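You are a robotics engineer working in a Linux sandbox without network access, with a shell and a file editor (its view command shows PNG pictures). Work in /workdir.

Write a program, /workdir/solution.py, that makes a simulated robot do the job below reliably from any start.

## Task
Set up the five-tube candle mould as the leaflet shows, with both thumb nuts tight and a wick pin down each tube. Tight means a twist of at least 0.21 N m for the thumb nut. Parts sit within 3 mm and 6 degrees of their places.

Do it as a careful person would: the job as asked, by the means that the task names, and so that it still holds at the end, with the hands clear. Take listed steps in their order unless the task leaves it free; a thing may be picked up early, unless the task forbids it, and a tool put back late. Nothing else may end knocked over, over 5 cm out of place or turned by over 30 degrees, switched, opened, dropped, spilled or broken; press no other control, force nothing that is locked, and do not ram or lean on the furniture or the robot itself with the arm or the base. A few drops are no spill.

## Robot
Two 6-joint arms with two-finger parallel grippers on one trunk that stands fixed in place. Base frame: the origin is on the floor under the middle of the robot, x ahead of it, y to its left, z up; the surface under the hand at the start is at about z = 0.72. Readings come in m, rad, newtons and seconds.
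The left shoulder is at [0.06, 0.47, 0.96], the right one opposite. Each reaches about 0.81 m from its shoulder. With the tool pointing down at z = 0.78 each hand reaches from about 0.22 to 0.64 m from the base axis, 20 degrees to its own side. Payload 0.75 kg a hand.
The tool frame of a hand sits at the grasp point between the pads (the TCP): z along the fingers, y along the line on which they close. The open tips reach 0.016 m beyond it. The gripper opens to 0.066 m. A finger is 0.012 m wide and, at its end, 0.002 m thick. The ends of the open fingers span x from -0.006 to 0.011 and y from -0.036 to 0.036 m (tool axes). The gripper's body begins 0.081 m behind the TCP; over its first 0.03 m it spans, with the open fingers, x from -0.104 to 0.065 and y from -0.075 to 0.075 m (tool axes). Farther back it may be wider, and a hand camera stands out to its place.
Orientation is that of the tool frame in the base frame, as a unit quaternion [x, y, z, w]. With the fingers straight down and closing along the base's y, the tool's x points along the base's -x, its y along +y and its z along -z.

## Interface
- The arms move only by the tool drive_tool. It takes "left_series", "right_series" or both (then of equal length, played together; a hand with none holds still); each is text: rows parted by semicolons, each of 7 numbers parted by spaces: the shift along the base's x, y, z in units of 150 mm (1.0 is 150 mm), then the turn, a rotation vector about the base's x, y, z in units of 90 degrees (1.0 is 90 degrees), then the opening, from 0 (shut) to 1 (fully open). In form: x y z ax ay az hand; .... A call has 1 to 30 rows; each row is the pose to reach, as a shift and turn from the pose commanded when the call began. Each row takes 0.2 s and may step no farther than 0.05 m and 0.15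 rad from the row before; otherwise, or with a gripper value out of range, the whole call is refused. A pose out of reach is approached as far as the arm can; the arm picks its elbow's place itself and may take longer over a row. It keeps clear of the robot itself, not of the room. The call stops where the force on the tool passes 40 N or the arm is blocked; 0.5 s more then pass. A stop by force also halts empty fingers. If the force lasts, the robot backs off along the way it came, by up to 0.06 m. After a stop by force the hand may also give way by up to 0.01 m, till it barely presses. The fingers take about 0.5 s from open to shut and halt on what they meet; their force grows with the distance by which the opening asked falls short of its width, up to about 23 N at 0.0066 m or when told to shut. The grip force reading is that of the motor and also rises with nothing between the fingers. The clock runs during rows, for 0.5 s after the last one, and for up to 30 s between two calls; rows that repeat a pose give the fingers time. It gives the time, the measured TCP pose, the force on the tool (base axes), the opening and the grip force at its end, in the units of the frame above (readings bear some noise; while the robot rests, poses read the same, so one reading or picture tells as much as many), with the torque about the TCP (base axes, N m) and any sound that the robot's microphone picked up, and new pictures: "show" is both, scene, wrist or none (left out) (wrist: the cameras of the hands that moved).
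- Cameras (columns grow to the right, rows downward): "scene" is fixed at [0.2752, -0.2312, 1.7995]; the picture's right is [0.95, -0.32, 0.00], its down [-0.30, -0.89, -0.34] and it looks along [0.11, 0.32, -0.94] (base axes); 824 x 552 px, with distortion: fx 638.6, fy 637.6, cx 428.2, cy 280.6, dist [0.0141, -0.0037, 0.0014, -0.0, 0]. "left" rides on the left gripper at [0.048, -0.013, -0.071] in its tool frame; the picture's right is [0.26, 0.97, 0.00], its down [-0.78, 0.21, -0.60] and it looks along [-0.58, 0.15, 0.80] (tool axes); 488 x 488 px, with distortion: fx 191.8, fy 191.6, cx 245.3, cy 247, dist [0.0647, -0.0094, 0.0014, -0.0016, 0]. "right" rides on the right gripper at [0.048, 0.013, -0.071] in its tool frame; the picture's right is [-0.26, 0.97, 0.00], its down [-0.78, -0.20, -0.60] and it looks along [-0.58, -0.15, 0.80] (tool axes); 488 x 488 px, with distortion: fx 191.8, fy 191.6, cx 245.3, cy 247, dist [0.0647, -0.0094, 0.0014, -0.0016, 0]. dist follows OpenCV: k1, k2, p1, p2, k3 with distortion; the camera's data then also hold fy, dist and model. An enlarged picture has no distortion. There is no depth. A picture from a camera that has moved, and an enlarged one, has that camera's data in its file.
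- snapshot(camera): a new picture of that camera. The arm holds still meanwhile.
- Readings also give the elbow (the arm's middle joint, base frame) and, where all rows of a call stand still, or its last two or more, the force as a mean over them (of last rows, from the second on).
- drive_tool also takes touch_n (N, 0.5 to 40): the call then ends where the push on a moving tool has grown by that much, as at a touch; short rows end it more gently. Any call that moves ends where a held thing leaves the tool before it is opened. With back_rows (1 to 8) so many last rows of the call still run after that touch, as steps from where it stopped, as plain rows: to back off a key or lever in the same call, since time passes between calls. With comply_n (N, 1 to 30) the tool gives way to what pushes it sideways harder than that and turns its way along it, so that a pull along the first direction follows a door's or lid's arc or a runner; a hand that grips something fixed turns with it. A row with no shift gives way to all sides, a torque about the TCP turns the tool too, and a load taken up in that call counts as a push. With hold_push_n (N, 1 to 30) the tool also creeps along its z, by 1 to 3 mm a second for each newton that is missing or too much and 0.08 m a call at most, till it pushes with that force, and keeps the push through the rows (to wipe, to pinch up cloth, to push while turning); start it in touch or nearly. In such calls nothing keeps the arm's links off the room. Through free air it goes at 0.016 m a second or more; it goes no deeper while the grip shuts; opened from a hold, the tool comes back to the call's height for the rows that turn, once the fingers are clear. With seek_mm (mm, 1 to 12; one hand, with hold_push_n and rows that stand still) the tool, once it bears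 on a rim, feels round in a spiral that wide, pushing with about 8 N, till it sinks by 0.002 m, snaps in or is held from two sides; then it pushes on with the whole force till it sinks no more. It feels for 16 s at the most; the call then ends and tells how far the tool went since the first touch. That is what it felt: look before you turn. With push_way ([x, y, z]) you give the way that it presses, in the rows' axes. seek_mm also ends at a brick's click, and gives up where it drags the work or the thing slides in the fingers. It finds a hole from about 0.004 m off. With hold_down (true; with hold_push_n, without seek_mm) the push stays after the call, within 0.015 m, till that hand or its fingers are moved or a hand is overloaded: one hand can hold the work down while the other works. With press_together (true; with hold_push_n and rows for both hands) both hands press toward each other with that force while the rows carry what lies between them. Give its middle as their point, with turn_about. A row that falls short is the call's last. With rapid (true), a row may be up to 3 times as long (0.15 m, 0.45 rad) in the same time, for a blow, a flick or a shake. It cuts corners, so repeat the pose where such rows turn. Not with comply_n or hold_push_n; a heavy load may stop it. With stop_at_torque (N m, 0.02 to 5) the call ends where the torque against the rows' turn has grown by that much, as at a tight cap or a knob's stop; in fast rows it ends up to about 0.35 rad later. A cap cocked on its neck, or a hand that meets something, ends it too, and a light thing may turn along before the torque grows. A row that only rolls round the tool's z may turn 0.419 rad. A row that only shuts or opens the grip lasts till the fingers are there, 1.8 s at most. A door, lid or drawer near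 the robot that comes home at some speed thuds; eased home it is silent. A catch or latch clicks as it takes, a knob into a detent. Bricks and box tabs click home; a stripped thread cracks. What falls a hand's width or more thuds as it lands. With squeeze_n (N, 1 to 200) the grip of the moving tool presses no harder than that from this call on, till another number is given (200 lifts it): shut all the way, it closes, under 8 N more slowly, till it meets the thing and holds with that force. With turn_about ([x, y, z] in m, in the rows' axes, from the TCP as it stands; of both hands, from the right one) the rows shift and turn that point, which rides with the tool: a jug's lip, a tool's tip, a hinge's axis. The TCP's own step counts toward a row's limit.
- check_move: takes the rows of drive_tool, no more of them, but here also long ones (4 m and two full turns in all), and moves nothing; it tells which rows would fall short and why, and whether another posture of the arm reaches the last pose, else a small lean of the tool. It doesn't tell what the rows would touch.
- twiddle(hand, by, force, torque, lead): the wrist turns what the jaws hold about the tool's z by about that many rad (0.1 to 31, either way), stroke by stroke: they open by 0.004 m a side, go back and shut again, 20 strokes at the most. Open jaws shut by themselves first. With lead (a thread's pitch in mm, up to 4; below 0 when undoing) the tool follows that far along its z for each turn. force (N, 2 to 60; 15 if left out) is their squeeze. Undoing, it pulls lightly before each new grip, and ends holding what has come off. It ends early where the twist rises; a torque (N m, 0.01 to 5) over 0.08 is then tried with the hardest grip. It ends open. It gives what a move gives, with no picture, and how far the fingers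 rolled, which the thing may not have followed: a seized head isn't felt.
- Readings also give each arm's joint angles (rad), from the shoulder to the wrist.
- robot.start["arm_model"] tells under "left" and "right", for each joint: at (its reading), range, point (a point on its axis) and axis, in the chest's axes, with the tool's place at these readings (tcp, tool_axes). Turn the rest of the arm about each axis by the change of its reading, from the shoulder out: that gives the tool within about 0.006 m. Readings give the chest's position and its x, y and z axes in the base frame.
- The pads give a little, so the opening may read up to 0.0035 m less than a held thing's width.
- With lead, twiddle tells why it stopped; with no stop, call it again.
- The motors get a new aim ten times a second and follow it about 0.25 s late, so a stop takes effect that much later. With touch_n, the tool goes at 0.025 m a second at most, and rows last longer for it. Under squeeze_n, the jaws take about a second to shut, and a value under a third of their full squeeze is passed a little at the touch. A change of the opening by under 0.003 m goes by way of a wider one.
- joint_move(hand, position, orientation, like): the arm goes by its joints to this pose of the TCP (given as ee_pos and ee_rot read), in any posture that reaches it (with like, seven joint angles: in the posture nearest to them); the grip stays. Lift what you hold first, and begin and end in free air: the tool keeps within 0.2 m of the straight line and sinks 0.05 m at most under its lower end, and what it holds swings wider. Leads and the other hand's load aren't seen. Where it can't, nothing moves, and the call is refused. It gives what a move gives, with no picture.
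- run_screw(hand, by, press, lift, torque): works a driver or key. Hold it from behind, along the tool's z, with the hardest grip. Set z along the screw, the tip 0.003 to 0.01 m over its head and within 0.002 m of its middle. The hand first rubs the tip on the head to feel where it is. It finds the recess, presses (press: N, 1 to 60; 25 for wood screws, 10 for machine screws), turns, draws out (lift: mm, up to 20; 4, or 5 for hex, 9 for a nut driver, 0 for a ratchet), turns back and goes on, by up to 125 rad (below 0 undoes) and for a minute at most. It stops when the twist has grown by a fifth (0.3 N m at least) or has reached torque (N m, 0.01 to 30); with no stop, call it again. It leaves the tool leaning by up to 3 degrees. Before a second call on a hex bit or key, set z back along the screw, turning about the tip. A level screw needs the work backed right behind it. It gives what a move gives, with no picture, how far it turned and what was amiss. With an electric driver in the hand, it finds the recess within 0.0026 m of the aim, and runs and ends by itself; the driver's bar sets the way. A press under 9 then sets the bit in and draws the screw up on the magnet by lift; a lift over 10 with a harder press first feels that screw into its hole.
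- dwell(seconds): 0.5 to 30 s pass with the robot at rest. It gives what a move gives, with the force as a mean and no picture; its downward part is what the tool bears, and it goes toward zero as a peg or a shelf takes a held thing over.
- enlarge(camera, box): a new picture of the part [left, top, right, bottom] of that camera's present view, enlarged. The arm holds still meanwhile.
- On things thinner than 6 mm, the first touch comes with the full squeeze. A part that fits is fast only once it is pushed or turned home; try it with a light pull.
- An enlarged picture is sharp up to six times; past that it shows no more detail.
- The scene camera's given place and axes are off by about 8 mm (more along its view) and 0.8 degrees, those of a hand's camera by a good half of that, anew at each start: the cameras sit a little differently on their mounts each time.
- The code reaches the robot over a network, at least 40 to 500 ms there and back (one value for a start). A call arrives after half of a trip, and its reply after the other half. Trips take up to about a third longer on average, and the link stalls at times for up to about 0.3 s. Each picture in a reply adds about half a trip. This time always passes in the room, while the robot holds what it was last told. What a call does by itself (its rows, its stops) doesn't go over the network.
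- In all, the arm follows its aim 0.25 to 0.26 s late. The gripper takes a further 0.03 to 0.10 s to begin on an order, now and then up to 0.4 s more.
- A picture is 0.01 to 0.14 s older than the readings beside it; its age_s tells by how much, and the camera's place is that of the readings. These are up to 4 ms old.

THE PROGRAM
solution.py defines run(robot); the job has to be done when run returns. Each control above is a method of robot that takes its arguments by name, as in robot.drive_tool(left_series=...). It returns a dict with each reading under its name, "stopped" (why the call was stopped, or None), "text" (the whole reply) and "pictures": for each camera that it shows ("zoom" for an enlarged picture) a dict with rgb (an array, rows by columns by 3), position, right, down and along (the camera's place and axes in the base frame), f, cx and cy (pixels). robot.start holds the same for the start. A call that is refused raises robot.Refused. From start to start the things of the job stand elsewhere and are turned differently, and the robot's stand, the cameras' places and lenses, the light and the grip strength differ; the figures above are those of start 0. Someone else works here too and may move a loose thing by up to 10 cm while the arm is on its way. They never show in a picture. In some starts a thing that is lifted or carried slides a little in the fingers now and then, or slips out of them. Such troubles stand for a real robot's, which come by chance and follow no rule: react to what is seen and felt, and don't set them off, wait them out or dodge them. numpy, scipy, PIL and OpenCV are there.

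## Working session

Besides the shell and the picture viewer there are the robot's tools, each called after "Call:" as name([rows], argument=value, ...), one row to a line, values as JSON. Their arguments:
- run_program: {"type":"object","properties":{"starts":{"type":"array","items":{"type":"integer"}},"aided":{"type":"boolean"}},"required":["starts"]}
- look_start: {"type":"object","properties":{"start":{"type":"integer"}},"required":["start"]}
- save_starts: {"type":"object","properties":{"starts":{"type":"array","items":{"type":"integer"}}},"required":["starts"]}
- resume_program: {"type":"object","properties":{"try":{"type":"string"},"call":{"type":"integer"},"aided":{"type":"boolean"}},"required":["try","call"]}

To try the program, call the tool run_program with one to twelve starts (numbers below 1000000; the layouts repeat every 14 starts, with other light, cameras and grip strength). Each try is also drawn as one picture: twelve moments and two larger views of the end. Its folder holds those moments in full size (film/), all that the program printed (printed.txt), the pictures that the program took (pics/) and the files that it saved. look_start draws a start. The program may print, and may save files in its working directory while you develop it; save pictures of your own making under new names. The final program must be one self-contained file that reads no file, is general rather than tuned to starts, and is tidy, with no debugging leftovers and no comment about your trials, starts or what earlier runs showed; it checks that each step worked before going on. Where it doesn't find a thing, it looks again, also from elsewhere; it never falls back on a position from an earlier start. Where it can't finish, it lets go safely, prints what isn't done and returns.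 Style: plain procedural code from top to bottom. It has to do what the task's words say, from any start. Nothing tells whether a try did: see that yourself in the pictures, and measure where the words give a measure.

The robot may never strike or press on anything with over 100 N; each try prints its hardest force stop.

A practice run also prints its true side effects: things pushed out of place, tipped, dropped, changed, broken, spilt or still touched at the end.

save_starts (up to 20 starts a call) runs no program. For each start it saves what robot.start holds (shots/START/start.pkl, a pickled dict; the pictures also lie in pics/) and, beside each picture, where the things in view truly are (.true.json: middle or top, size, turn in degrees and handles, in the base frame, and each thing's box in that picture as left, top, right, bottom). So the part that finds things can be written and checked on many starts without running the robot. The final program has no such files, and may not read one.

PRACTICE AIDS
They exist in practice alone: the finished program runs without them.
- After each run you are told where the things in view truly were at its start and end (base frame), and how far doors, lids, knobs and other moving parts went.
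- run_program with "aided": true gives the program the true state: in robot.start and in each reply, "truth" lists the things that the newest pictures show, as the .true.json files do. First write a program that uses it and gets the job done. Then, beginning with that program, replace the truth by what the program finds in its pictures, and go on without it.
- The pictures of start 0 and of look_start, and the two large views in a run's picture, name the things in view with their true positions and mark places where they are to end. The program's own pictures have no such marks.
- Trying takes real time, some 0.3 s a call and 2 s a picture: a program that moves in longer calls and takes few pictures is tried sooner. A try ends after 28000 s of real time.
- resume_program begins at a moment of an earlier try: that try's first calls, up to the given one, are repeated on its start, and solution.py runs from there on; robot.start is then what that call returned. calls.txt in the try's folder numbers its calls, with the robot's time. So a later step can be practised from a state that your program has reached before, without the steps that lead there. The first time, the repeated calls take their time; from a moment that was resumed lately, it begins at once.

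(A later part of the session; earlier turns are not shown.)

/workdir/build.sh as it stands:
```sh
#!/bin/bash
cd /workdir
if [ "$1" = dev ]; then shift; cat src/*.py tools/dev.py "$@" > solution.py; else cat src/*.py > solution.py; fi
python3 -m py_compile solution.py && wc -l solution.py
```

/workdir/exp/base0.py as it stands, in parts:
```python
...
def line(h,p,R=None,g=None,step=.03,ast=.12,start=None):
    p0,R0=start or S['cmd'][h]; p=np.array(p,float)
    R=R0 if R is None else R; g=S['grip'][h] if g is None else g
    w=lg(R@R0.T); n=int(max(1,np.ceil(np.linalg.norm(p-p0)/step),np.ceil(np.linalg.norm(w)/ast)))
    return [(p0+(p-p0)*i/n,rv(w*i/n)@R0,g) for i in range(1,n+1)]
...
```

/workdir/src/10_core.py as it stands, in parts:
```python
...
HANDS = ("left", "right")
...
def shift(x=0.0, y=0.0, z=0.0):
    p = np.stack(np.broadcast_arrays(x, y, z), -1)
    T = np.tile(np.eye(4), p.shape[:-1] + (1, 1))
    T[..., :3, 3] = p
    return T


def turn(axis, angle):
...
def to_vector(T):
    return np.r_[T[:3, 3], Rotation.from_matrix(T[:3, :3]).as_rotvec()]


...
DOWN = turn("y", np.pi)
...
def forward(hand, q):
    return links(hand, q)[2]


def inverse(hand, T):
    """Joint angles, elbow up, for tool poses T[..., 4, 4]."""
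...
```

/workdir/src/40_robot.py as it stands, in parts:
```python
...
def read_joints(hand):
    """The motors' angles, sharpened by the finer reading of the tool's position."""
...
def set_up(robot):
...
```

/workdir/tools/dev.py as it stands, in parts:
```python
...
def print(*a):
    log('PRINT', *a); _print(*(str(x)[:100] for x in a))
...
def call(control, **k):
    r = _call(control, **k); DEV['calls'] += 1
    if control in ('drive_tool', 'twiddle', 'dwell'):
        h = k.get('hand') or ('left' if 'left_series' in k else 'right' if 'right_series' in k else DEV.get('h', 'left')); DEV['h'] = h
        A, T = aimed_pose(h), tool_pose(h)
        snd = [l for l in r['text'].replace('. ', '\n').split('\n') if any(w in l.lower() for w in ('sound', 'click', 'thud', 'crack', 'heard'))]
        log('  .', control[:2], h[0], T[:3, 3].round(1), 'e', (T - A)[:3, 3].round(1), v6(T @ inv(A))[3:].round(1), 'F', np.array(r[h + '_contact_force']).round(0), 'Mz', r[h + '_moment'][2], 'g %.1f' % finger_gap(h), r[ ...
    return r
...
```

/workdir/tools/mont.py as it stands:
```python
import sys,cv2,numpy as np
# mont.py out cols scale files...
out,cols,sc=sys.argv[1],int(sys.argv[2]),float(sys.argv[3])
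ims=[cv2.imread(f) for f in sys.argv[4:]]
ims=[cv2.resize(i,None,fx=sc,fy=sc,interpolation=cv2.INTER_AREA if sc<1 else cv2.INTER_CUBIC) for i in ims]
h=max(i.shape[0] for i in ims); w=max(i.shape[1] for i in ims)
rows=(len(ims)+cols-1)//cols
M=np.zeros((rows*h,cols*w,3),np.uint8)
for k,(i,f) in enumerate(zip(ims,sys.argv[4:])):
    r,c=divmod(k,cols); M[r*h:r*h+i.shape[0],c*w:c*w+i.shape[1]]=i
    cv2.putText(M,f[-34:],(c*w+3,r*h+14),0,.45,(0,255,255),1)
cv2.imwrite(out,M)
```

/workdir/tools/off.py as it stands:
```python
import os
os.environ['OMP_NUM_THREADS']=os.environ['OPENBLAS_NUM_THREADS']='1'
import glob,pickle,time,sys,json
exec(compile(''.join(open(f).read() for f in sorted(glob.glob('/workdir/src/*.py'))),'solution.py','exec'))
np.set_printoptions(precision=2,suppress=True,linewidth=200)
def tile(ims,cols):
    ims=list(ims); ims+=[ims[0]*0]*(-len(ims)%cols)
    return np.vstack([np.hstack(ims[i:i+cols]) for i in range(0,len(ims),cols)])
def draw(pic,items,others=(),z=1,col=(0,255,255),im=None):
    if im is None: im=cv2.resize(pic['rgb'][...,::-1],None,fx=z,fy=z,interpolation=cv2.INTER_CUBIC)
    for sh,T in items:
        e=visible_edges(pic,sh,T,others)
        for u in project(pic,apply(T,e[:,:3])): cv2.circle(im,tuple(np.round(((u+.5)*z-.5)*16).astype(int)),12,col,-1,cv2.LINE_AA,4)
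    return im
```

```bash
cd /workdir && wc -l src/* tools/dev.py | tail -12; grep -v '^ *[0-9]* *[0-9.]* *\. dr' runs/006_start24/log.txt | head -34 | cut -c1-150; sed -n '/STEP/,$p' runs/006_start24/log.txt | grep -v THING | cut -c1-170 | head -90
```

```text
  136 src/10_core.py
  138 src/20_shapes.py
  155 src/30_fit.py
  147 src/40_robot.py
  125 src/45_move.py
  150 src/50_find.py
   93 src/60_calibrate.py
  137 src/70_plan.py
  148 src/80_handle.py
   66 src/90_run.py
   67 tools/dev.py
 1362 total
   0    0.0 >calibrate
   0    0.0   >park left
   1    4.3   >park right
  11   20.0     fit f001 score 0.62 n 518 d [  2.2 -24.2  16.8  -2.4  -2.4  -3.1]
  12   20.0     fit f002 score 0.72 n 95 d [  4.1  -3.7 -11.5   0.1   0.    0.1]
  14   24.7     fit f003 score 0.62 n 402 d [-1.4  0.2  2.1 -0.8 -1.1  0.2]
  15   24.7     fit f004 score 0.73 n 100 d [ 0.  -0.  -0.2  0.1 -0.   0.1]
  17   30.8     fit f005 score 0.59 n 494 d [ 0.7 -0.8  1.   0.   0.1 -0. ]
  18   30.8     fit f006 score 0.71 n 100 d [-0.   0.1 -0.   0.  -0.1  0.1]
  20   35.5     fit f007 score 0.48 n 532 d [ 0.9  0.4  0.4  0.  -0.1 -0.1]
  22   41.0     fit f008 score 0.61 n 457 d [-2.1 -1.1  2.  -0.4  0.5 -0.4]
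  24   48.4     fit f009 score 0.57 n 397 d [-1.1  0.  -0.4 -0.3  0.4  0. ]
  26   54.2     fit f010 score 0.62 n 483 d [ 0.3 -0.4 -0.5 -0.2 -0.5  0.2]
  26   54.2   >park left
  29   66.6     fit f011 score 0.60 n 532 d [-1.5 -2.7  0.3  0.4  0.5  1.7]
  30   66.6     fit f012 score 0.74 n 99 d [ 4.3  1.9 -6.6 -0.1 -0.1  0.4]
  32   73.7     fit f013 score 0.62 n 425 d [ 5.   2.2  2.5  0.6 -0.5 -0.4]
  33   73.7     fit f014 score 0.80 n 100 d [-0.   0.   0.   0.  -0.   0.1]
  35   82.2     fit f015 score 0.72 n 507 d [ 0.6 -3.4  3.3 -1.  -0.2 -0.3]
  36   82.2     fit f016 score 0.74 n 100 d [ 0.   0.1 -0.2  0.   0.   0.1]
  38   86.6     fit f017 score 0.66 n 523 d [ 1.4 -1.2 -0.3 -0.4 -0.1 -0.1]
  40   94.6     fit f018 score 0.66 n 498 d [ 1.3 -2.1  0.7 -0.5 -0.2 -0.2]
  42   99.3     fit f019 score 0.70 n 504 d [-0.5 -1.1  0.6 -0.5  0.   0.1]
  44  106.2     fit f020 score 0.61 n 409 d [ 1.4 -1.1  1.5 -0.  -0.  -0.1]
  44  106.2   >park right
  47  115.8     fit f021 score 0.63 n 529 d [-2.4 20.5 -2.7  0.2  0.2 -0.6]
  47  115.8 >survey
  47  115.8   >park left
  47  115.8   >park right
  54  115.8 STEP seal
  54  115.8 >park right
  54  115.8 >take left seal@[399. 283. 720.] [401.2 281.6 747.2]/0
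  57  136.7     fit f022 score 0.54 n 114 d [ 0.5 -1.7  0.6 -0.  -0.1 -0. ]
  59  138.8     fit f023 score 0.49 n 106 d [-0.1  0.1  0.1 -0.  -0.1 -0. ]
  54  115.8 STEP seal
  54  115.8 >park right
  54  115.8 >take left seal@[399. 283. 720.] [401.2 281.6 747.2]/0
  55  134.5     . dr l [403.  282.1 909.9] e [ 1.8  0.5 -1.6] [0.2 0.4 0.2] F [-8.  4. -1.] Mz 0.08 g 40.2 
  56  136.7     . dr l [402.6 279.1 799.2] e [ 1.4 -2.5  1.9] [-0.2 -0.4 -0.1] F [ 2. -2.  3.] Mz 0.08 g 40.2 
  57  136.7     fit f022 score 0.54 n 114 d [ 0.5 -1.7  0.6 -0.  -0.1 -0. ]
  58  138.8     . dr l [400.8 280.4 769.4] e [-0.9  0.5 -0.4] [ 0.1  0.1 -0. ] F [0. 0. 4.] Mz -0.05 g 40.2 
  59  138.8     fit f023 score 0.49 n 106 d [-0.1  0.1  0.1 -0.  -0.1 -0. ]
  60  140.8     . dr l [401.8 280.9 753. ] e [0.3 0.9 0.1] [0.  0.  0.1] F [-5.  3.  3.] Mz 0.08 g 40.2 
  61  142.4     . dr l [402.  279.6 748.4] e [ 0.5 -0.4  0.5] [-0. -0.  0.] F [-4.  3.  4.] Mz -0.14 g 40.2 
  62  143.4     . dr l [401.7 278.5 748. ] e [ 0.2 -1.5  0.1] [-0.3 -0.1  0.2] F [ 1. -1.  3.] Mz 0.07 g 40.2 
  63  144.3     . dr l [402.  281.  747.6] e [ 0.5  1.  -0.3] [ 0.  -0.1 -0.1] F [ 2. -2.  2.] Mz -0.02 g 40.2 
  64  145.3     . dr l [400.  281.5 747.4] e [-1.5  1.5 -0.5] [0.4 0.4 0.1] F [-5.  4.  3.] Mz -0.11 g 40.2 
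  65  146.2     . dr l [401.2 279.  747.6] e [-0.3 -1.  -0.3] [-0.2  0.1  0.2] F [-0.  1. -4.] Mz 0.04 g 40.2 
  66  147.2     . dr l [402.3 279.6 748.8] e [ 0.8 -0.4  0.9] [-0.  -0.2 -0.3] F [ 2. -2. -6.] Mz 0.01 g 40.2 
  67  148.6     . dr l [402.9 280.2 749.4] e [1.4 0.2 1.5] [ 0.2 -0.4 -0.2] F [ 2. -0. -0.] Mz -0.05 g 24.3 
  68  150.4     . dr l [400.2 280.9 771.7] e [-1.3  0.9 -1.2] [-0.   0.5 -0.2] F [ 2. -2. -5.] Mz 0.09 g 24.3 
  68  150.4 >set_in left 40 [402.5  93.7 755.4]/0
  69  153.0     . dr l [399.2 282.9 921.8] e [-1.   2.  -1.2] [ 0.  -0.3  0.1] F [ 0. -0. -5.] Mz -0.09 g 24.3 
  70  155.5     . dr l [402.1  91.9 922.4] e [-0.4 -1.8 -0.5] [0.2 0.1 0.2] F [-8.  9. -2.] Mz 0.1 g 24.3 
  70  155.5   >sight_held left
  71  155.5       fit f024 score 0.49 n 78 d [-0.   0.1 -0.1  0.2 -0.5  0. ]
  71  155.5   >bring_over left 40 [402.5  93.7 755.4]/0
  72  158.5       . dr l [404.1  92.1 788. ] e [ 0.8 -0.7  1.5] [-0.2 -0.1 -0. ] F [ 1. -2.  3.] Mz 0.09 g 24.3 
  72  158.5     >sight_held left
  73  158.5         fit f025 score 0.48 n 78 d [-0.1 -0.  -0.  -0.1  0.1  0. ]
  73  158.5     >sight_mould left [400.8  96.1 736.4]/0
  74  158.5         fit f026 score 0.51 n 126 d [ 0.6 -1.1  0.5 -0.  -0.   0.2]
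  75  161.2       . dr l [404.9  93.7 777.5] e [0.5 0.5 0.5] [-0.1  0.   0. ] F [-0. -0.  2.] Mz 0.05 g 24.3 
  76  162.7       . dr l [403.4  93.9 770.5] e [-1.   0.8 -0.5] [ 0.2  0.3 -0.1] F [-7.  8.  3.] Mz 0.1 g 24.3 
  77  163.8       . dr l [405.4  91.7 768.4] e [ 1.1 -1.4  0.9] [-0.3 -0.2 -0.1] F [1. 0. 3.] Mz -0.03 g 24.3 
  78  164.8       . dr l [404.6  93.8 766.7] e [ 0.2  0.7 -0.8] [ 0.3 -0.1 -0.1] F [0. 0. 2.] Mz -0.01 g 24.3 
  79  165.8       . dr l [403.8  92.9 766.6] e [-0.6 -0.2 -0.9] [0.1 0.1 0.1] F [ 5. -7. -4.] Mz 0.07 g 24.3 
  80  166.7       . dr l [403.7  93.1 766.9] e [-0.7 -0.1 -0.6] [ 0.1  0.1 -0. ] F [ 5. -6. -5.] Mz 0.05 g 24.3 
  81  167.7       . dr l [404.8  94.  767. ] e [ 0.4  0.9 -0.5] [ 0.1  0.1 -0. ] F [ 5. -5. -6.] Mz 0.08 g 24.3 
  82  168.6       . dr l [404.8  93.5 768.6] e [0.4 0.3 1.1] [ 0. -0. -0.] F [ 6. -7. -5.] Mz -0.11 g 24.3 
  82  168.6   <bring_over [404.4  93.2 757. ]/0
  82  168.6   >lower left [404.4  93.2 757. ]/0 [ 7.  4.  1. -2. -5.]
  83  170.2       . dr l [404.3  91.  766.2] e [-0.1 -2.2  2.2] [-0.4 -0.3 -0. ] F [ 2. -1.  5.] Mz -0.02 g 24.3 
  83  170.2   <lower 9.21
  83  170.2   >bring_over left 40 [402.5  93.7 755.4]/0
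  84  171.8       . dr l [403.8  94.1 785.3] e [-0.6  0.9 -1.6] [0.1 0.  0.2] F [ 2. -3. -5.] Mz 0.02 g 24.3 
  84  171.8     >sight_held left
  85  171.8         fit f027 score 0.47 n 78 d [-0.  -0.  -0.  -0.1  0.1  0. ]
  85  171.8     >sight_mould left [401.9  96.5 737. ]/0
  86  171.8         fit f028 score 0.52 n 118 d [-0.1  0.   0.2 -0.  -0.   0. ]
  87  174.4       . dr l [404.4  93.5 777.6] e [0.1 0.5 0.5] [ 0.1 -0.  -0.2] F [-5.  7.  3.] Mz 0.11 g 24.3 
  88  175.9       . dr l [404.7  91.9 771.6] e [ 0.4 -1.1  0.5] [-0.3 -0.2 -0.1] F [ 2. -2.  2.] Mz -0.06 g 24.3 
  89  177.5       . dr l [403.5  93.5 766.1] e [-0.8  0.4 -1.6] [0.3 0.3 0. ] F [-8.  8.  3.] Mz -0.07 g 24.3 
  90  178.5       . dr l [404.6  93.  768.5] e [ 0.3 -0.   0.8] [ 0.  -0.1  0. ] F [ 7. -9. -4.] Mz 0.08 g 24.3 
  91  179.5       . dr l [404.   93.8 767.6] e [-0.3  0.8 -0.1] [-0.1  0.1  0.1] F [ 0. -0.  2.] Mz 0.06 g 24.3 
  92  180.5       . dr l [403.8  93.5 767. ] e [-0.5  0.4 -0.7] [0.3 0.1 0.1] F [-4.  6.  1.] Mz -0.1 g 24.3 
  93  181.5       . dr l [403.7  92.4 767.1] e [-0.6 -0.6 -0.6] [0.1 0.  0.1] F [ 5. -6. -4.] Mz 0.08 g 24.3 
  94  182.4       . dr l [405.   92.9 768.8] e [ 0.7 -0.2  1.1] [-0.2  0.1  0.1] F [ 7. -8. -5.] Mz 0.06 g 24.3 
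  94  182.4   <bring_over [404.3  93.1 757.2]/0
  94  182.4   >lower left [404.3  93.1 757.2]/0 [ 7.  4.  1. -2. -5.]
  95  184.0       . dr l [406.1  93.1 766.5] e [1.8 0.1 2.3] [-0.3 -0.5 -0.2] F [-4.  4.  5.] Mz 0.04 g 24.3 
  95  184.0   <lower 9.28
  95  184.0   >bring_over left 40 [402.5  93.7 755.4]/0
  96  185.6       . dr l [402.4  92.9 784.1] e [-2.  -0.2 -3.1] [0.2 0.5 0. ] F [ 0.  1. -6.] Mz -0.12 g 23.9 
  96  185.6     >sight_held left
  97  185.6         fit f029 score 0.46 n 77 d [-0.  -0.1  0.  -0.  -0.   0. ]
  97  185.6     >sight_mould left [401.8  96.4 737.1]/0
  98  185.6         fit f030 score 0.52 n 114 d [-0.1  0.  -0.1 -0.  -0.   0.1]
  99  188.0       . dr l [405.   93.6 779.1] e [0.8 0.5 2. ] [ 0.1 -0.  -0. ] F [ 1. -1.  3.] Mz -0.08 g 24.3 
 100  189.8       . dr l [405.1  92.9 770.9] e [ 0.9 -0.2 -0.2] [-0.2 -0.2  0.3] F [ 0. -1.  3.] Mz -0.03 g 24.3 
 101  190.7       . dr l [402.9  92.1 766.3] e [-1.4 -0.9 -1.3] [ 0.2  0.  -0.1] F [-7.  9.  1.] Mz 0.13 g 24.3 
 102  191.7       . dr l [405.7  93.1 768. ] e [1.4 0.  0.4] [-0.2 -0.  -0.2] F [  8. -10.  -4.] Mz 0.07 g 24.2 
 103  192.7       . dr l [405.   93.5 768. ] e [0.8 0.5 0.4] [-0.  -0.2 -0.2] F [ 9. -9. -4.] Mz -0.05 g 24.2 
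 104  193.6       . dr l [402.9  93.7 766.5] e [-1.4  0.7 -1.1] [0.3 0.4 0.1] F [-6.  8.  2.] Mz -0.17 g 24.2 
 105  194.6       . dr l [405.   91.7 766.8] e [ 0.7 -1.3 -0.8] [-0.2 -0.2  0. ] F [ 8. -9. -5.] Mz 0.09 g 24.3 
 106  195.6       . dr l [403.3  94.3 767.7] e [-1.   1.3  0.1] [ 0.4  0.2 -0.1] F [ 4. -6. -4.] Mz 0.09 g 24.3 
 106  195.6   <bring_over [404.3  93.  757.1]/0
 106  195.6   >lower left [404.3  93.  757.1]/0 [ 7.  4.  1. -2. -5.]
 107  196.5       . dr l [405.5  92.3 766. ] e [ 1.2 -0.8  1.9] [-0.2 -0.3 -0.1] F [-4.  4.  3.] Mz 0.05 g 24.3 
 108  198.1       . dr l [405.5  92.1 765.7] e [ 1.2 -1.   4.6] [-0.5 -0.1  0.1] F [-5.  5. 10.] Mz 0.11 g 24.3 
 108  198.1   <lower 8.60
 108  198.1   >let_go left
 109  199.4       . dr l [404.7  92.1 761.5] e [ 0.4 -0.9  0.4] [-0.5  0.2  0.1] F [-3.  3.  2.] Mz 0.11 g 33.2 
 110  201.6       . dr l [404.2  93.3 799.3] e [-1.3  1.3 -1.5] [ 0.2  0.3 -0.2] F [-0. -1. -5.] Mz -0.08 g 33.2 
 111  201.6     fit f031 score 0.30 n 90 d [-3.1  0.2  0.8 -0.1 -1.2 -0. ]
 111  201.6 STEP seal
 111  201.6 >park right
 111  201.6 >take left seal@[459. 248. 720.] [461.8 248.5 747.5]/0
 112  205.0     . dr l [405.3  94.2 912.7] e [1.1 0.9 1.1] [-0.2  0.1  0.1] F [ 1. -2. -4.] Mz -0.04 g 40.4 
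 113  208.6     . dr l [462.3 246.6 912.2] e [ 0.5 -1.9  0.7] [ 0.1 -0.2 -0.2] F [10. -5. -1.] Mz -0.05 g 40.4 
 114  210.7     . dr l [460.7 248.2 798.1] e [-1.1 -0.3  0.6] [-0.  -0.1  0.3] F [ 1. -1.  4.] Mz 0.01 g 40.4 
 115  210.7     fit f032 score 0.50 n 114 d [-0.7 -1.7  0.6  0.  -0.1 -0. ]
 116  212.9     . dr l [460.6 245.9 770.6] e [-0.5 -1.   0.5] [-0.4  0.3 -0. ] F [-6.  2.  3.] Mz 0.04 g 40.4 
 117  212.9     fit f033 score 0.45 n 107 d [ 0.2  0.1 -0.1  0.  -0.1  0. ]
```

```bash
cd /workdir && python3 tools/mont.py v/a.jpg 6 0.42 $(ls runs/006_start24/f0{22,23,24,25,26,27,28,29,30,31,32}.jpg runs/006_start1/f0{21,22,23,24,25,26,27}.jpg runs/006_start2/f0{22,23,24,25,26,27}.jpg)
```

```text
(no output)
```

View /workdir/v/a.jpg

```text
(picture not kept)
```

```bash
cd /workdir && cat > /tmp/x.py <<'E'
def main(robot):
    set_up(robot); out=[]; rng=np.random.default_rng(1)
    for P in (shift(400,250,925)@turn('z',.5)@DOWN, shift(500,180,925)@turn('z',-.7)@turn('y',-.45)@DOWN):
        M=np.diag([1,-1,1,1.]); TT={'left':P,'right':M@P@M}; Q={}
        for h in HANDS:
            call('joint_move',hand=h,position=list(TT[h][:3,3]/1000),orientation=list(Rotation.from_matrix(TT[h][:3,:3]).as_quat())); Q[h]=inverse(h,TT[h])
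        def step(dqs,tag):
            k={}
            for h in HANDS:
                o=forward(h,Q[h]); k[h+'_series']=';'.join(' '.join('%.6f'%v for v in np.r_[(T-o)[:3,3]/150,to_vector(T@inv(o))[3:]/(np.pi/2),1]) for T in forward(h,Q[h]+np.array(dqs)/1000)); Q[h]=Q[h]+np.array(dqs[-1])/1000
            r=call('drive_tool',**k); out.append((tag,r['t'],[Q[h] for h in HANDS],[read_joints(h) for h in HANDS]))
        u=np.array([1.5,3,2,1.5,1.5,1.5])
        step([u*12],'pre')
        for s in(-1,1):
            for i in range(14): step([s*u],'stair')
        for i in range(4): step([0*u],'rest')
        for i in range(4): step([0*u]*15,'rest')
        for i in range(6): step([u],'stair')
        for k in (14,12,10,8,6,4):
            for s in(-1,1): step([s*k*u],'jump'); step([0*u],'rest')
        for i in range(25): step([rng.normal(size=6)*u*5],'rand')
        for i in range(6):
            d=rng.normal(size=6)*u*5; step([d+u*a*(-1)**j for j,a in enumerate(np.linspace(7,0,12))],'dither')
    pickle.dump(out,open('steps.pkl','wb'))
E
./build.sh dev /tmp/x.py
```

```text
1386 solution.py
```

Call:
run_program(starts=[24,2])

```text
start 24: the program ran to its end; ended at 247 s after 200 calls; force stops 0; side effects: none; picture: runs/007_start24/film.png
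truly, at the start (base frame, m): mould base middle [0.387, 0.06, 0.794], turned -104.0 degrees; tip seal middle [0.248, 0.239, 0.735], turned -176.0 degrees; mould tube middle [0.475, 0.472, 0.76], turned -102.0 degrees; wick pin middle [0.517, -0.122, 0.785], turned -96.0 degrees; tip seal middle [0.395, 0.283, 0.735], turned -102.0 degrees; mould tube middle [0.603, 0.484, 0.76], turned 137.0 degrees; wick pin middle [0.512, -0.172, 0.785], turned -96.0 degrees; tip seal middle [0.455, 0.247, 0.735], turned 67.0 degrees; mould tube middle [0.74, 0.332, 0.76], turned -45.0 degrees; wick pin middle [0.507, -0.222, 0.785], turned -96.0 degrees; tip seal middle [0.401, 0.409, 0.735], turned -165.0 degrees; mould tube middle [0.542, 0.349, 0.764], turned 67.0 degrees; wick pin middle [0.564, -0.152, 0.785], turned -96.0 degrees; tip seal middle [0.739, 0.265, 0.735], turned -89.0 degrees; mould tube middle [0.331, 0.351, 0.76], turned 41.0 degrees; wick pin middle [0.559, -0.202, 0.785], turned -96.0 degrees
truly, at the end (base frame, m): mould base middle [0.387, 0.06, 0.794], turned -104.0 degrees; tip seal middle [0.248, 0.239, 0.735], turned -176.0 degrees; mould tube middle [0.475, 0.472, 0.76], turned -102.0 degrees; wick pin middle [0.517, -0.122, 0.785], turned -96.0 degrees; tip seal middle [0.395, 0.283, 0.735], turned -102.0 degrees; mould tube middle [0.603, 0.484, 0.76], turned 137.0 degrees; wick pin middle [0.512, -0.172, 0.785], turned -96.0 degrees; tip seal middle [0.455, 0.247, 0.735], turned 67.0 degrees; mould tube middle [0.74, 0.332, 0.76], turned -45.0 degrees; wick pin middle [0.507, -0.222, 0.785], turned -96.0 degrees; tip seal middle [0.401, 0.409, 0.735], turned -165.0 degrees; mould tube middle [0.542, 0.349, 0.764], turned 67.0 degrees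; wick pin middle [0.564, -0.152, 0.785], turned -96.0 degrees; tip seal middle [0.739, 0.265, 0.735], turned -89.0 degrees; mould tube middle [0.331, 0.351, 0.76], turned 41.0 degrees; wick pin middle [0.559, -0.202, 0.785], turned -96.0 degrees
real 151 cpu 1 sim 247

start 2: the program ran to its end; ended at 210 s after 200 calls; force stops 0; side effects: none; picture: runs/007_start2/film.png
truly, at the start (base frame, m): mould base middle [0.278, 0.247, 0.794], turned -65.0 degrees; tip seal middle [0.295, 0.446, 0.735], turned 103.0 degrees; mould tube middle [0.239, 0.441, 0.76], turned 149.0 degrees; wick pin middle [0.548, -0.108, 0.785], turned -103.0 degrees; tip seal middle [0.457, 0.431, 0.735], turned -123.0 degrees; mould tube middle [0.421, 0.177, 0.76], turned 15.0 degrees; wick pin middle [0.537, -0.157, 0.785], turned -103.0 degrees; tip seal middle [0.367, 0.006, 0.735], turned -11.0 degrees; mould tube middle [0.721, 0.376, 0.76], turned 177.0 degrees; wick pin middle [0.526, -0.206, 0.785], turned -103.0 degrees; tip seal middle [0.626, 0.15, 0.735], turned -8.0 degrees; mould tube middle [0.425, 0.367, 0.76], turned 27.0 degrees; wick pin middle [0.591, -0.144, 0.785], turned -103.0 degrees; tip seal middle [0.488, 0.525, 0.735], turned -126.0 degrees; mould tube middle [0.41, 0.308, 0.76], turned 13.0 degrees; wick pin middle [0.58, -0.192, 0.785], turned -103.0 degrees
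truly, at the end (base frame, m): mould base middle [0.278, 0.247, 0.794], turned -65.0 degrees; tip seal middle [0.295, 0.446, 0.735], turned 103.0 degrees; mould tube middle [0.239, 0.441, 0.76], turned 149.0 degrees; wick pin middle [0.548, -0.108, 0.785], turned -103.0 degrees; tip seal middle [0.457, 0.431, 0.735], turned -123.0 degrees; mould tube middle [0.421, 0.177, 0.76], turned 15.0 degrees; wick pin middle [0.537, -0.157, 0.785], turned -103.0 degrees; tip seal middle [0.367, 0.006, 0.735], turned -11.0 degrees; mould tube middle [0.721, 0.376, 0.76], turned 177.0 degrees; wick pin middle [0.526, -0.206, 0.785], turned -103.0 degrees; tip seal middle [0.626, 0.15, 0.735], turned -8.0 degrees; mould tube middle [0.425, 0.367, 0.76], turned 27.0 degrees; wick pin middle [0.591, -0.144, 0.785], turned -103.0 degrees; tip seal middle [0.488, 0.525, 0.735], turned -126.0 degrees; mould tube middle [0.41, 0.308, 0.76], turned 13.0 degrees; wick pin middle [0.58, -0.192, 0.785], turned -103.0 degrees
real 129 cpu 1 sim 210
```

```bash
cd /workdir && cat > /tmp/b.py <<'E'
exec(open('tools/off.py').read())
im=np.full((1200,1900,3),255,'u1')
for r,run in enumerate(('runs/007_start24','runs/007_start2')):
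    O=pickle.load(open(run+'/steps.pkl','rb')); n=len(O)//2
    for p in range(2):
        o=O[p*n:(p+1)*n]; C=np.array([x[2] for x in o]); R=np.array([x[3] for x in o])
        for j in range(6):
            k=[3.6,1.8,2.7,3.6,3.6,3.6][j]; x=np.arange(n)*9.6+p*950+5
            y0=j*200+100
            if r==0:
                for g in range(-50,51,5 if j!=1 else 10):
                    if abs(g*k*2)<95: cv2.line(im,(0,int(y0+g*k*2)),(1900,int(y0+g*k*2)),(220,220,220))
                for i in range(1,n): cv2.line(im,(int(x[i]),y0),(int(x[i]),int(y0-(C[i,0,j]-C[i-1,0,j])*1000*k)),(170,170,170),3)
            for h in range(2):
                e=(C-R)[:,h,j]*1000; e-=(e[14]+e[28])/2
                cv2.polylines(im,[np.c_[x,y0-e*k*2].astype('i4')],False,[(255,0,0),(0,160,0),(0,0,255),(200,0,200)][r*2+h],1,cv2.LINE_AA)
cv2.imwrite('v/a.png',im)
E
python3 /tmp/b.py
```

```text
(no output)
```

View /workdir/v/a.png

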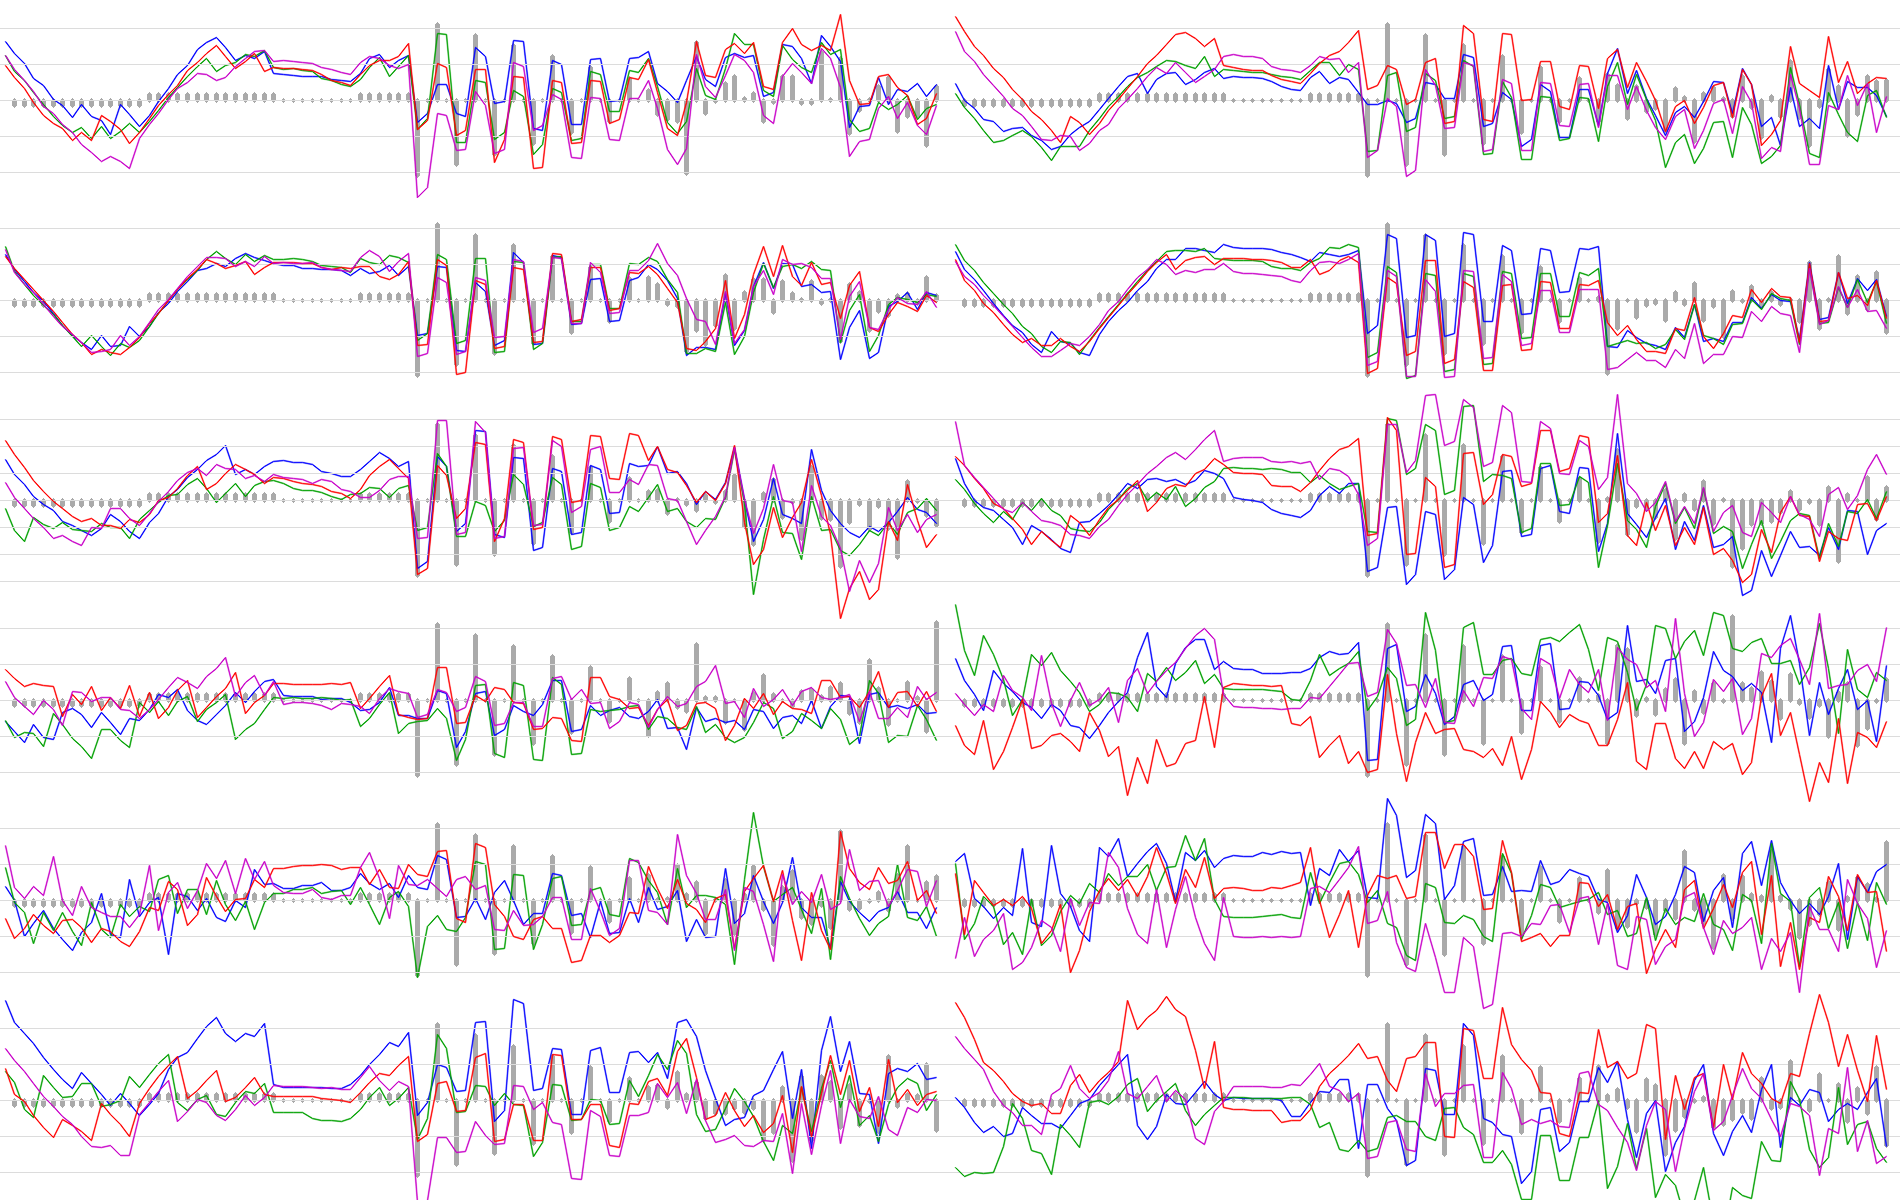

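```bash
cd /workdir && cat > /tmp/b.py <<'E'
exec(open('tools/off.py').read())
np.set_printoptions(precision=1,linewidth=250)
for r,run in enumerate(('runs/007_start24','runs/007_start2')):
    O=pickle.load(open(run+'/steps.pkl','rb')); n=len(O)//2
    for p in range(2):
        o=O[p*n:(p+1)*n]; C=np.array([x[2] for x in o])*1000; R=np.array([x[3] for x in o])*1000
        if r==0 and p==0:
            for j in range(6): print(j,np.diff(R[:44,0,j]))
        for h in range(2):
            s=''
            for j in range(6):
                q=R[1:,h,j]; d=np.diff(R[:,h,j]); m=abs(d)>.8; m[-6:]=False; e=(C-R)[1:,h,j][m]; best=[]
                B=np.c_[np.ones(m.sum()),np.sign(d[m])]; s0=(e-B@np.linalg.lstsq(B,e)[0]).std()
                for w in np.arange(.03,2.5,.005):
                    A=np.c_[B,np.sin(w*q[m]),np.cos(w*q[m])]; best.append(((e-A@np.linalg.lstsq(A,e)[0]).std(),2*np.pi/w))
                s+='  b%.1f s%.1f>%.1f P%.0f |'%(np.linalg.lstsq(B,e)[0][1],s0,*min(best))
            print(s)
E
python3 /tmp/b.py
```

```text
0 [  0.2  -0.1   0.5  -0.4   0.4  -0.6   0.1  -3.2   0.1  -0.9   0.4  -5.7  -0.1   0.2   0.   -0.4  -0.4  -0.4   0.2  -0.8   0.5   0.8   3.    3.3   0.8   1.9   0.5   4.6   0.1   0.1   0.2  -0.    0.    0.5   0.1   0.1   0.4  -0.6   0.9   3.3   0.5
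   0.9 -11.6]
1 [  1.1   0.4  -0.   -0.5   0.3   0.4  -0.3  -1.1  -1.   -6.9  -0.1  -3.3  -8.2  -0.2   0.1  -0.6   0.4  -0.3   0.1   0.    2.2   1.7   3.8   0.8   1.7   4.    3.8   3.9   0.5   0.1   0.9   0.    0.1   0.    0.4   1.4   0.9   4.5   2.4   1.6   5.7
   0.3 -22.6]
2 [ 0.8 -0.2  0.3 -0.6 -0.8  0.  -1.2 -1.1 -1.2 -3.3 -4.6 -0.7 -0.2 -0.7 -0.9  0.4 -1.2  0.6 -0.1  0.4  0.4  1.   0.3  7.3  1.   2.9  0.7  1.  -0.1  0.2  0.1  0.3  1.3  0.4  0.6  0.   0.7  0.6  0.3  3.1  3.6  1.  -8.1]
3 [ -0.1  -0.   -4.    0.4  -1.2  -5.2  -2.1  -0.7   0.4  -3.6  -0.1   0.2  -3.7  -1.3  -0.   -0.5   2.    0.4   4.4   2.9   2.    0.2   0.3  -0.4   2.9   0.    0.    1.3   2.2   0.1   0.1  -0.    0.4  -0.1   0.    0.5   2.7   1.3   0.5  -0.6   5.4
   1.5 -20.6]
4 [  0.4   3.4  -3.3  -3.2   0.9   0.1  -0.1  -4.   -2.8  -5.6   4.2  -1.1  -9.6   3.7  -0.4   0.8   9.3  -7.    2.    3.4  -0.2   4.1   2.1  -1.5   2.5  -3.9   3.6   1.4   0.7  -0.   -0.5   0.1  -0.5   1.2  -0.   -0.5  -0.4   2.8   2.4   0.7   3.3
  -1.5 -19.4]
5 [ 1.7 -0.  -0.1  0.3  0.2 -0.1 -0.3 -3.7 -0.   0.   0.1 -3.2 -0.1  0.2  0.  -0.1 -1.8 -0.1  0.8 -0.5 -0.1  0.2  3.7  2.6  0.4  2.  -0.4 10.1  0.3  0.   0.  -0.  -0.   0.1  0.  -0.5  0.3 -0.2  0.2 -0.2  2.1 -0.5 -9.4]
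  b3.4 s1.7>1.5 P5 |  b9.4 s4.7>4.3 P3 |  b5.1 s4.5>4.3 P3 |  b0.9 s1.8>1.7 P3 |  b0.2 s3.1>2.8 P22 |  b3.6 s3.0>2.5 P5 |
  b4.9 s2.1>1.6 P11 |  b10.4 s4.2>3.9 P3 |  b3.7 s2.7>2.6 P84 |  b1.3 s2.3>1.9 P3 |  b0.5 s3.4>3.2 P3 |  b1.9 s3.4>3.1 P34 |
  b2.9 s1.6>1.3 P3 |  b12.1 s3.2>2.7 P18 |  b5.4 s4.2>3.7 P90 |  b1.1 s4.2>3.8 P12 |  b0.7 s4.1>3.9 P21 |  b1.4 s4.3>4.1 P3 |
  b5.1 s1.6>1.4 P3 |  b10.8 s5.9>5.1 P209 |  b4.3 s4.8>4.3 P114 |  b0.0 s4.0>3.5 P39 |  b0.1 s3.9>3.7 P6 |  b1.7 s4.2>4.0 P3 |
  b5.2 s2.2>1.7 P3 |  b9.9 s3.2>2.7 P209 |  b6.6 s5.2>4.4 P114 |  b-0.2 s2.2>2.1 P97 |  b0.7 s3.8>3.4 P21 |  b2.1 s2.8>2.3 P6 |
  b5.9 s2.5>2.2 P10 |  b8.5 s4.9>4.4 P16 |  b5.6 s4.3>3.7 P114 |  b0.6 s1.9>1.7 P31 |  b-0.4 s3.4>3.2 P23 |  b1.9 s3.3>2.8 P3 |
  b4.7 s2.1>1.4 P12 |  b10.2 s5.0>3.8 P209 |  b5.9 s5.1>4.2 P22 |  b-0.2 s3.8>3.7 P18 |  b-0.1 s4.8>4.5 P6 |  b1.0 s4.5>4.2 P70 |
  b5.3 s1.9>1.7 P8 |  b11.2 s4.6>3.9 P209 |  b6.0 s5.3>4.8 P7 |  b-0.5 s4.0>3.6 P3 |  b-0.2 s4.2>4.0 P3 |  b0.1 s3.8>3.4 P3 |
```

```bash
cd /workdir && cat > /tmp/x.py <<'E'
def main(robot):
    set_up(robot); out=[]; rng=np.random.default_rng(1)
    for P in (shift(430,230,1020)@turn('z',.5)@DOWN,):
        M=np.diag([1,-1,1,1.]); TT={'left':P,'right':M@P@M}; Q={}
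        def home():
            for h in HANDS:
                call('joint_move',hand=h,position=list(TT[h][:3,3]/1000),orientation=list(Rotation.from_matrix(TT[h][:3,:3]).as_quat())); Q[h]=TT[h]
            step([[6,0,-22]],'pre')
        def step(ds,tag,**k):
            for h in HANDS:
                k[h+'_series']=';'.join(' '.join('%.6f'%v for v in np.r_[np.array(d)/150,0,0,0,1]) for d in ds); Q[h]=shift(*ds[-1])@Q[h]
            r=call('drive_tool',**k); out.append((tag,r['t'],[Q[h] for h in HANDS],[read_joints(h) for h in HANDS]))
        u=np.array([.3,0,-1.])
        home()
        for s in (.05,.15,.3,.6,1.2):
            for i in range(20): step([u*s],'one%g'%s)
        home()
        for i in range(20): step([u*3],'one3')
        home()
        for i in range(20): step([u*3*(j+1)/10 for j in range(10)],'ten3')
        home()
        for i in range(20): step([u*3],'touch3',touch_n=25)
        home()
        for i in range(20): step([u*3]*4,'hold3')
    pickle.dump(out,open('steps.pkl','wb'))
E
./build.sh dev /tmp/x.py
```

```text
1387 solution.py
```

Call:
run_program(starts=[24])

```text
start 24: the program ran to its end; ended at 237 s after 195 calls; force stops 0; side effects: none; picture: runs/008_start24/film.png
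truly, at the start (base frame, m): mould base middle [0.387, 0.06, 0.794], turned -104.0 degrees; tip seal middle [0.248, 0.239, 0.735], turned -176.0 degrees; mould tube middle [0.475, 0.472, 0.76], turned -102.0 degrees; wick pin middle [0.517, -0.122, 0.785], turned -96.0 degrees; tip seal middle [0.395, 0.283, 0.735], turned -102.0 degrees; mould tube middle [0.603, 0.484, 0.76], turned 137.0 degrees; wick pin middle [0.512, -0.172, 0.785], turned -96.0 degrees; tip seal middle [0.455, 0.247, 0.735], turned 67.0 degrees; mould tube middle [0.74, 0.332, 0.76], turned -45.0 degrees; wick pin middle [0.507, -0.222, 0.785], turned -96.0 degrees; tip seal middle [0.401, 0.409, 0.735], turned -165.0 degrees; mould tube middle [0.542, 0.349, 0.764], turned 67.0 degrees; wick pin middle [0.564, -0.152, 0.785], turned -96.0 degrees; tip seal middle [0.739, 0.265, 0.735], turned -89.0 degrees; mould tube middle [0.331, 0.351, 0.76], turned 41.0 degrees; wick pin middle [0.559, -0.202, 0.785], turned -96.0 degrees
truly, at the end (base frame, m): mould base middle [0.387, 0.06, 0.794], turned -104.0 degrees; tip seal middle [0.248, 0.239, 0.735], turned -176.0 degrees; mould tube middle [0.475, 0.472, 0.76], turned -102.0 degrees; wick pin middle [0.517, -0.122, 0.785], turned -96.0 degrees; tip seal middle [0.395, 0.283, 0.735], turned -102.0 degrees; mould tube middle [0.603, 0.484, 0.76], turned 137.0 degrees; wick pin middle [0.512, -0.172, 0.785], turned -96.0 degrees; tip seal middle [0.455, 0.247, 0.735], turned 67.0 degrees; mould tube middle [0.74, 0.332, 0.76], turned -45.0 degrees; wick pin middle [0.507, -0.222, 0.785], turned -96.0 degrees; tip seal middle [0.401, 0.409, 0.735], turned -165.0 degrees; mould tube middle [0.542, 0.349, 0.764], turned 67.0 degrees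; wick pin middle [0.564, -0.152, 0.785], turned -96.0 degrees; tip seal middle [0.739, 0.265, 0.735], turned -89.0 degrees; mould tube middle [0.331, 0.351, 0.76], turned 41.0 degrees; wick pin middle [0.559, -0.202, 0.785], turned -96.0 degrees
real 152 cpu 1 sim 237
```

```bash
cd /workdir && cat > /tmp/b.py <<'E'
exec(open('tools/off.py').read())
import types
set_up(types.SimpleNamespace(start=pickle.load(open('shots/0/start.pkl','rb'))))
np.set_printoptions(precision=2,linewidth=250)
O=pickle.load(open('runs/008_start24/steps.pkl','rb'))
for tag in dict.fromkeys(o[0] for o in O):
    if tag=='pre': continue
    o=[x for x in O if x[0]==tag]
    for i,h in enumerate(HANDS):
        E=np.array([np.r_[(forward(h,x[3][i])-x[2][i])[:3,3],to_vector(forward(h,x[3][i])@inv(x[2][i]))[3:]*1000] for x in o]); J=np.array([x[3][i]-inverse(h,x[2][i]) for x in o])*1000
        print(tag,h[0],'std',E.std(0),'diff',np.diff(E,axis=0).std(0),'joint diff',np.diff(J,axis=0).std(0))
        if i==0 and tag in('one0.6','one3'): print(E.T[:5].round(1))
E
python3 /tmp/b.py
```

```text
one0.05 l std [0.22 0.35 0.55 1.07 1.99 0.5 ] diff [0.1  0.1  0.08 0.28 0.44 0.21] joint diff [0.26 0.19 0.34 0.39 0.28 0.07]
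one0.05 r std [0.14 0.38 0.4  0.78 1.22 0.69] diff [0.05 0.07 0.06 0.22 0.21 0.17] joint diff [0.16 0.24 0.39 0.21 0.3  0.13]
one0.15 l std [0.31 0.1  0.3  0.72 1.1  0.6 ] diff [0.23 0.1  0.08 0.45 0.85 0.2 ] joint diff [0.15 0.31 0.41 0.24 1.06 0.11]
one0.15 r std [0.07 0.15 0.78 0.14 0.3  0.39] diff [0.05 0.06 0.07 0.16 0.23 0.09] joint diff [0.12 0.2  0.27 0.05 0.36 0.03]
one0.3 l std [0.23 0.23 0.48 0.65 0.93 0.19] diff [0.19 0.13 0.33 0.79 1.13 0.14] joint diff [0.19 0.66 0.86 0.17 1.32 0.05]
one0.3 r std [0.22 0.19 0.51 0.83 1.01 0.45] diff [0.24 0.2  0.25 0.8  1.11 0.45] joint diff [0.18 0.59 0.32 0.19 1.52 0.42]
one0.6 l std [0.29 0.32 0.32 0.95 1.44 0.45] diff [0.24 0.16 0.38 0.86 1.41 0.39] joint diff [0.3  0.91 0.87 0.15 1.6  0.38]
[[-2.8 -2.9 -2.6 -2.5 -2.6 -2.7 -2.5 -2.2 -2.4 -2.7 -2.5 -2.3 -2.4 -2.2 -1.9 -2.1 -1.9 -2.1 -2.  -2.5]
 [ 0.  -0.  -0.3 -0.5 -0.5 -0.4 -0.3 -0.6 -0.8 -0.7 -0.4 -0.6 -0.6 -0.7 -1.  -0.8 -1.  -1.2 -1.1 -1. ]
 [-2.7 -2.2 -1.8 -1.9 -1.9 -1.5 -2.4 -2.2 -2.5 -2.  -2.4 -2.3 -1.9 -1.9 -2.1 -1.7 -1.6 -1.7 -1.9 -2.5]
 [ 7.6  7.2  5.5  4.8  5.2  5.5  6.5  4.5  5.2  5.5  6.7  5.7  6.1  5.2  4.6  4.6  4.1  4.4  4.5  5.1]
 [15.2 14.6 12.4 11.3 11.8 12.1 14.4 11.1 12.5 12.9 14.5 12.8 13.3 11.6 10.6 11.1 10.2 10.8 10.7 12.1]]
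one0.6 r std [0.3  0.35 0.5  0.91 1.33 0.5 ] diff [0.29 0.22 0.52 0.88 1.36 0.41] joint diff [0.3  1.12 1.37 0.24 1.52 0.33]
one1.2 l std [0.31 0.46 0.33 0.7  1.13 0.4 ] diff [0.32 0.26 0.4  0.82 1.48 0.53] joint diff [0.61 1.06 1.19 0.2  1.5  0.7 ]
one1.2 r std [0.32 0.29 0.29 0.44 0.57 0.51] diff [0.23 0.24 0.38 0.59 0.67 0.44] joint diff [0.42 0.63 1.44 0.27 1.37 0.68]
one3 l std [0.38 0.42 0.32 0.35 0.45 0.51] diff [0.33 0.28 0.43 0.51 0.62 0.65] joint diff [0.71 1.27 1.51 0.24 1.27 0.83]
[[-0.8 -0.8 -1.3 -1.7 -1.6 -1.9 -1.8 -1.9 -2.1 -1.4 -1.  -1.4 -1.1 -1.6 -1.6 -1.8 -1.6 -1.3 -1.9 -2.1]
 [-0.2 -0.5 -0.8 -1.2 -1.3 -1.4 -1.9 -1.9 -1.8 -1.4 -1.6 -1.  -1.  -1.2 -1.1 -0.9 -1.1 -1.  -1.2 -1. ]
 [-3.8 -3.8 -3.7 -4.1 -3.9 -3.8 -4.  -3.2 -3.8 -4.1 -3.7 -3.5 -3.6 -3.4 -4.  -3.6 -4.2 -4.3 -3.3 -3.2]
 [ 3.9  3.9  4.7  4.2  4.1  4.   4.1  3.6  3.9  5.   4.2  4.5  3.9  3.8  4.   5.   4.3  4.2  3.9  4.4]
 [10.5 10.3 11.3 11.2 11.3 10.9 11.1 10.5 10.3 12.  11.  10.9 10.5 10.3 10.8 11.3 11.2 10.8 10.2 10.9]]
one3 r std [0.4  0.34 0.35 0.47 0.72 0.64] diff [0.43 0.36 0.4  0.67 1.1  0.76] joint diff [0.82 1.42 1.94 0.29 1.54 1.05]
ten3 l std [0.38 0.37 0.44 0.8  1.36 1.04] diff [0.36 0.4  0.53 1.1  1.7  0.91] joint diff [0.78 1.49 1.74 0.29 1.3  0.86]
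ten3 r std [0.47 0.33 0.47 0.64 1.02 0.6 ] diff [0.32 0.38 0.68 0.74 1.31 0.48] joint diff [0.8  1.15 2.08 0.32 2.14 1.01]
touch3 l std [0.23 0.25 0.56 0.41 0.68 0.85] diff [0.24 0.31 0.63 0.68 0.97 0.84] joint diff [0.71 1.28 1.58 0.26 1.37 0.82]
touch3 r std [0.68 0.38 0.35 0.47 0.68 0.5 ] diff [0.45 0.36 0.61 0.66 0.97 0.41] joint diff [0.88 1.65 2.38 0.23 2.04 0.89]
hold3 l std [0.29 0.33 0.52 0.64 1.02 0.71] diff [0.32 0.21 0.69 1.01 1.65 0.61] joint diff [0.53 1.71 1.37 0.3  1.35 0.87]
hold3 r std [0.45 0.52 0.43 0.53 0.74 0.62] diff [0.36 0.5  0.49 0.9  1.23 0.66] joint diff [0.85 1.47 2.17 0.35 2.2  1.  ]
```

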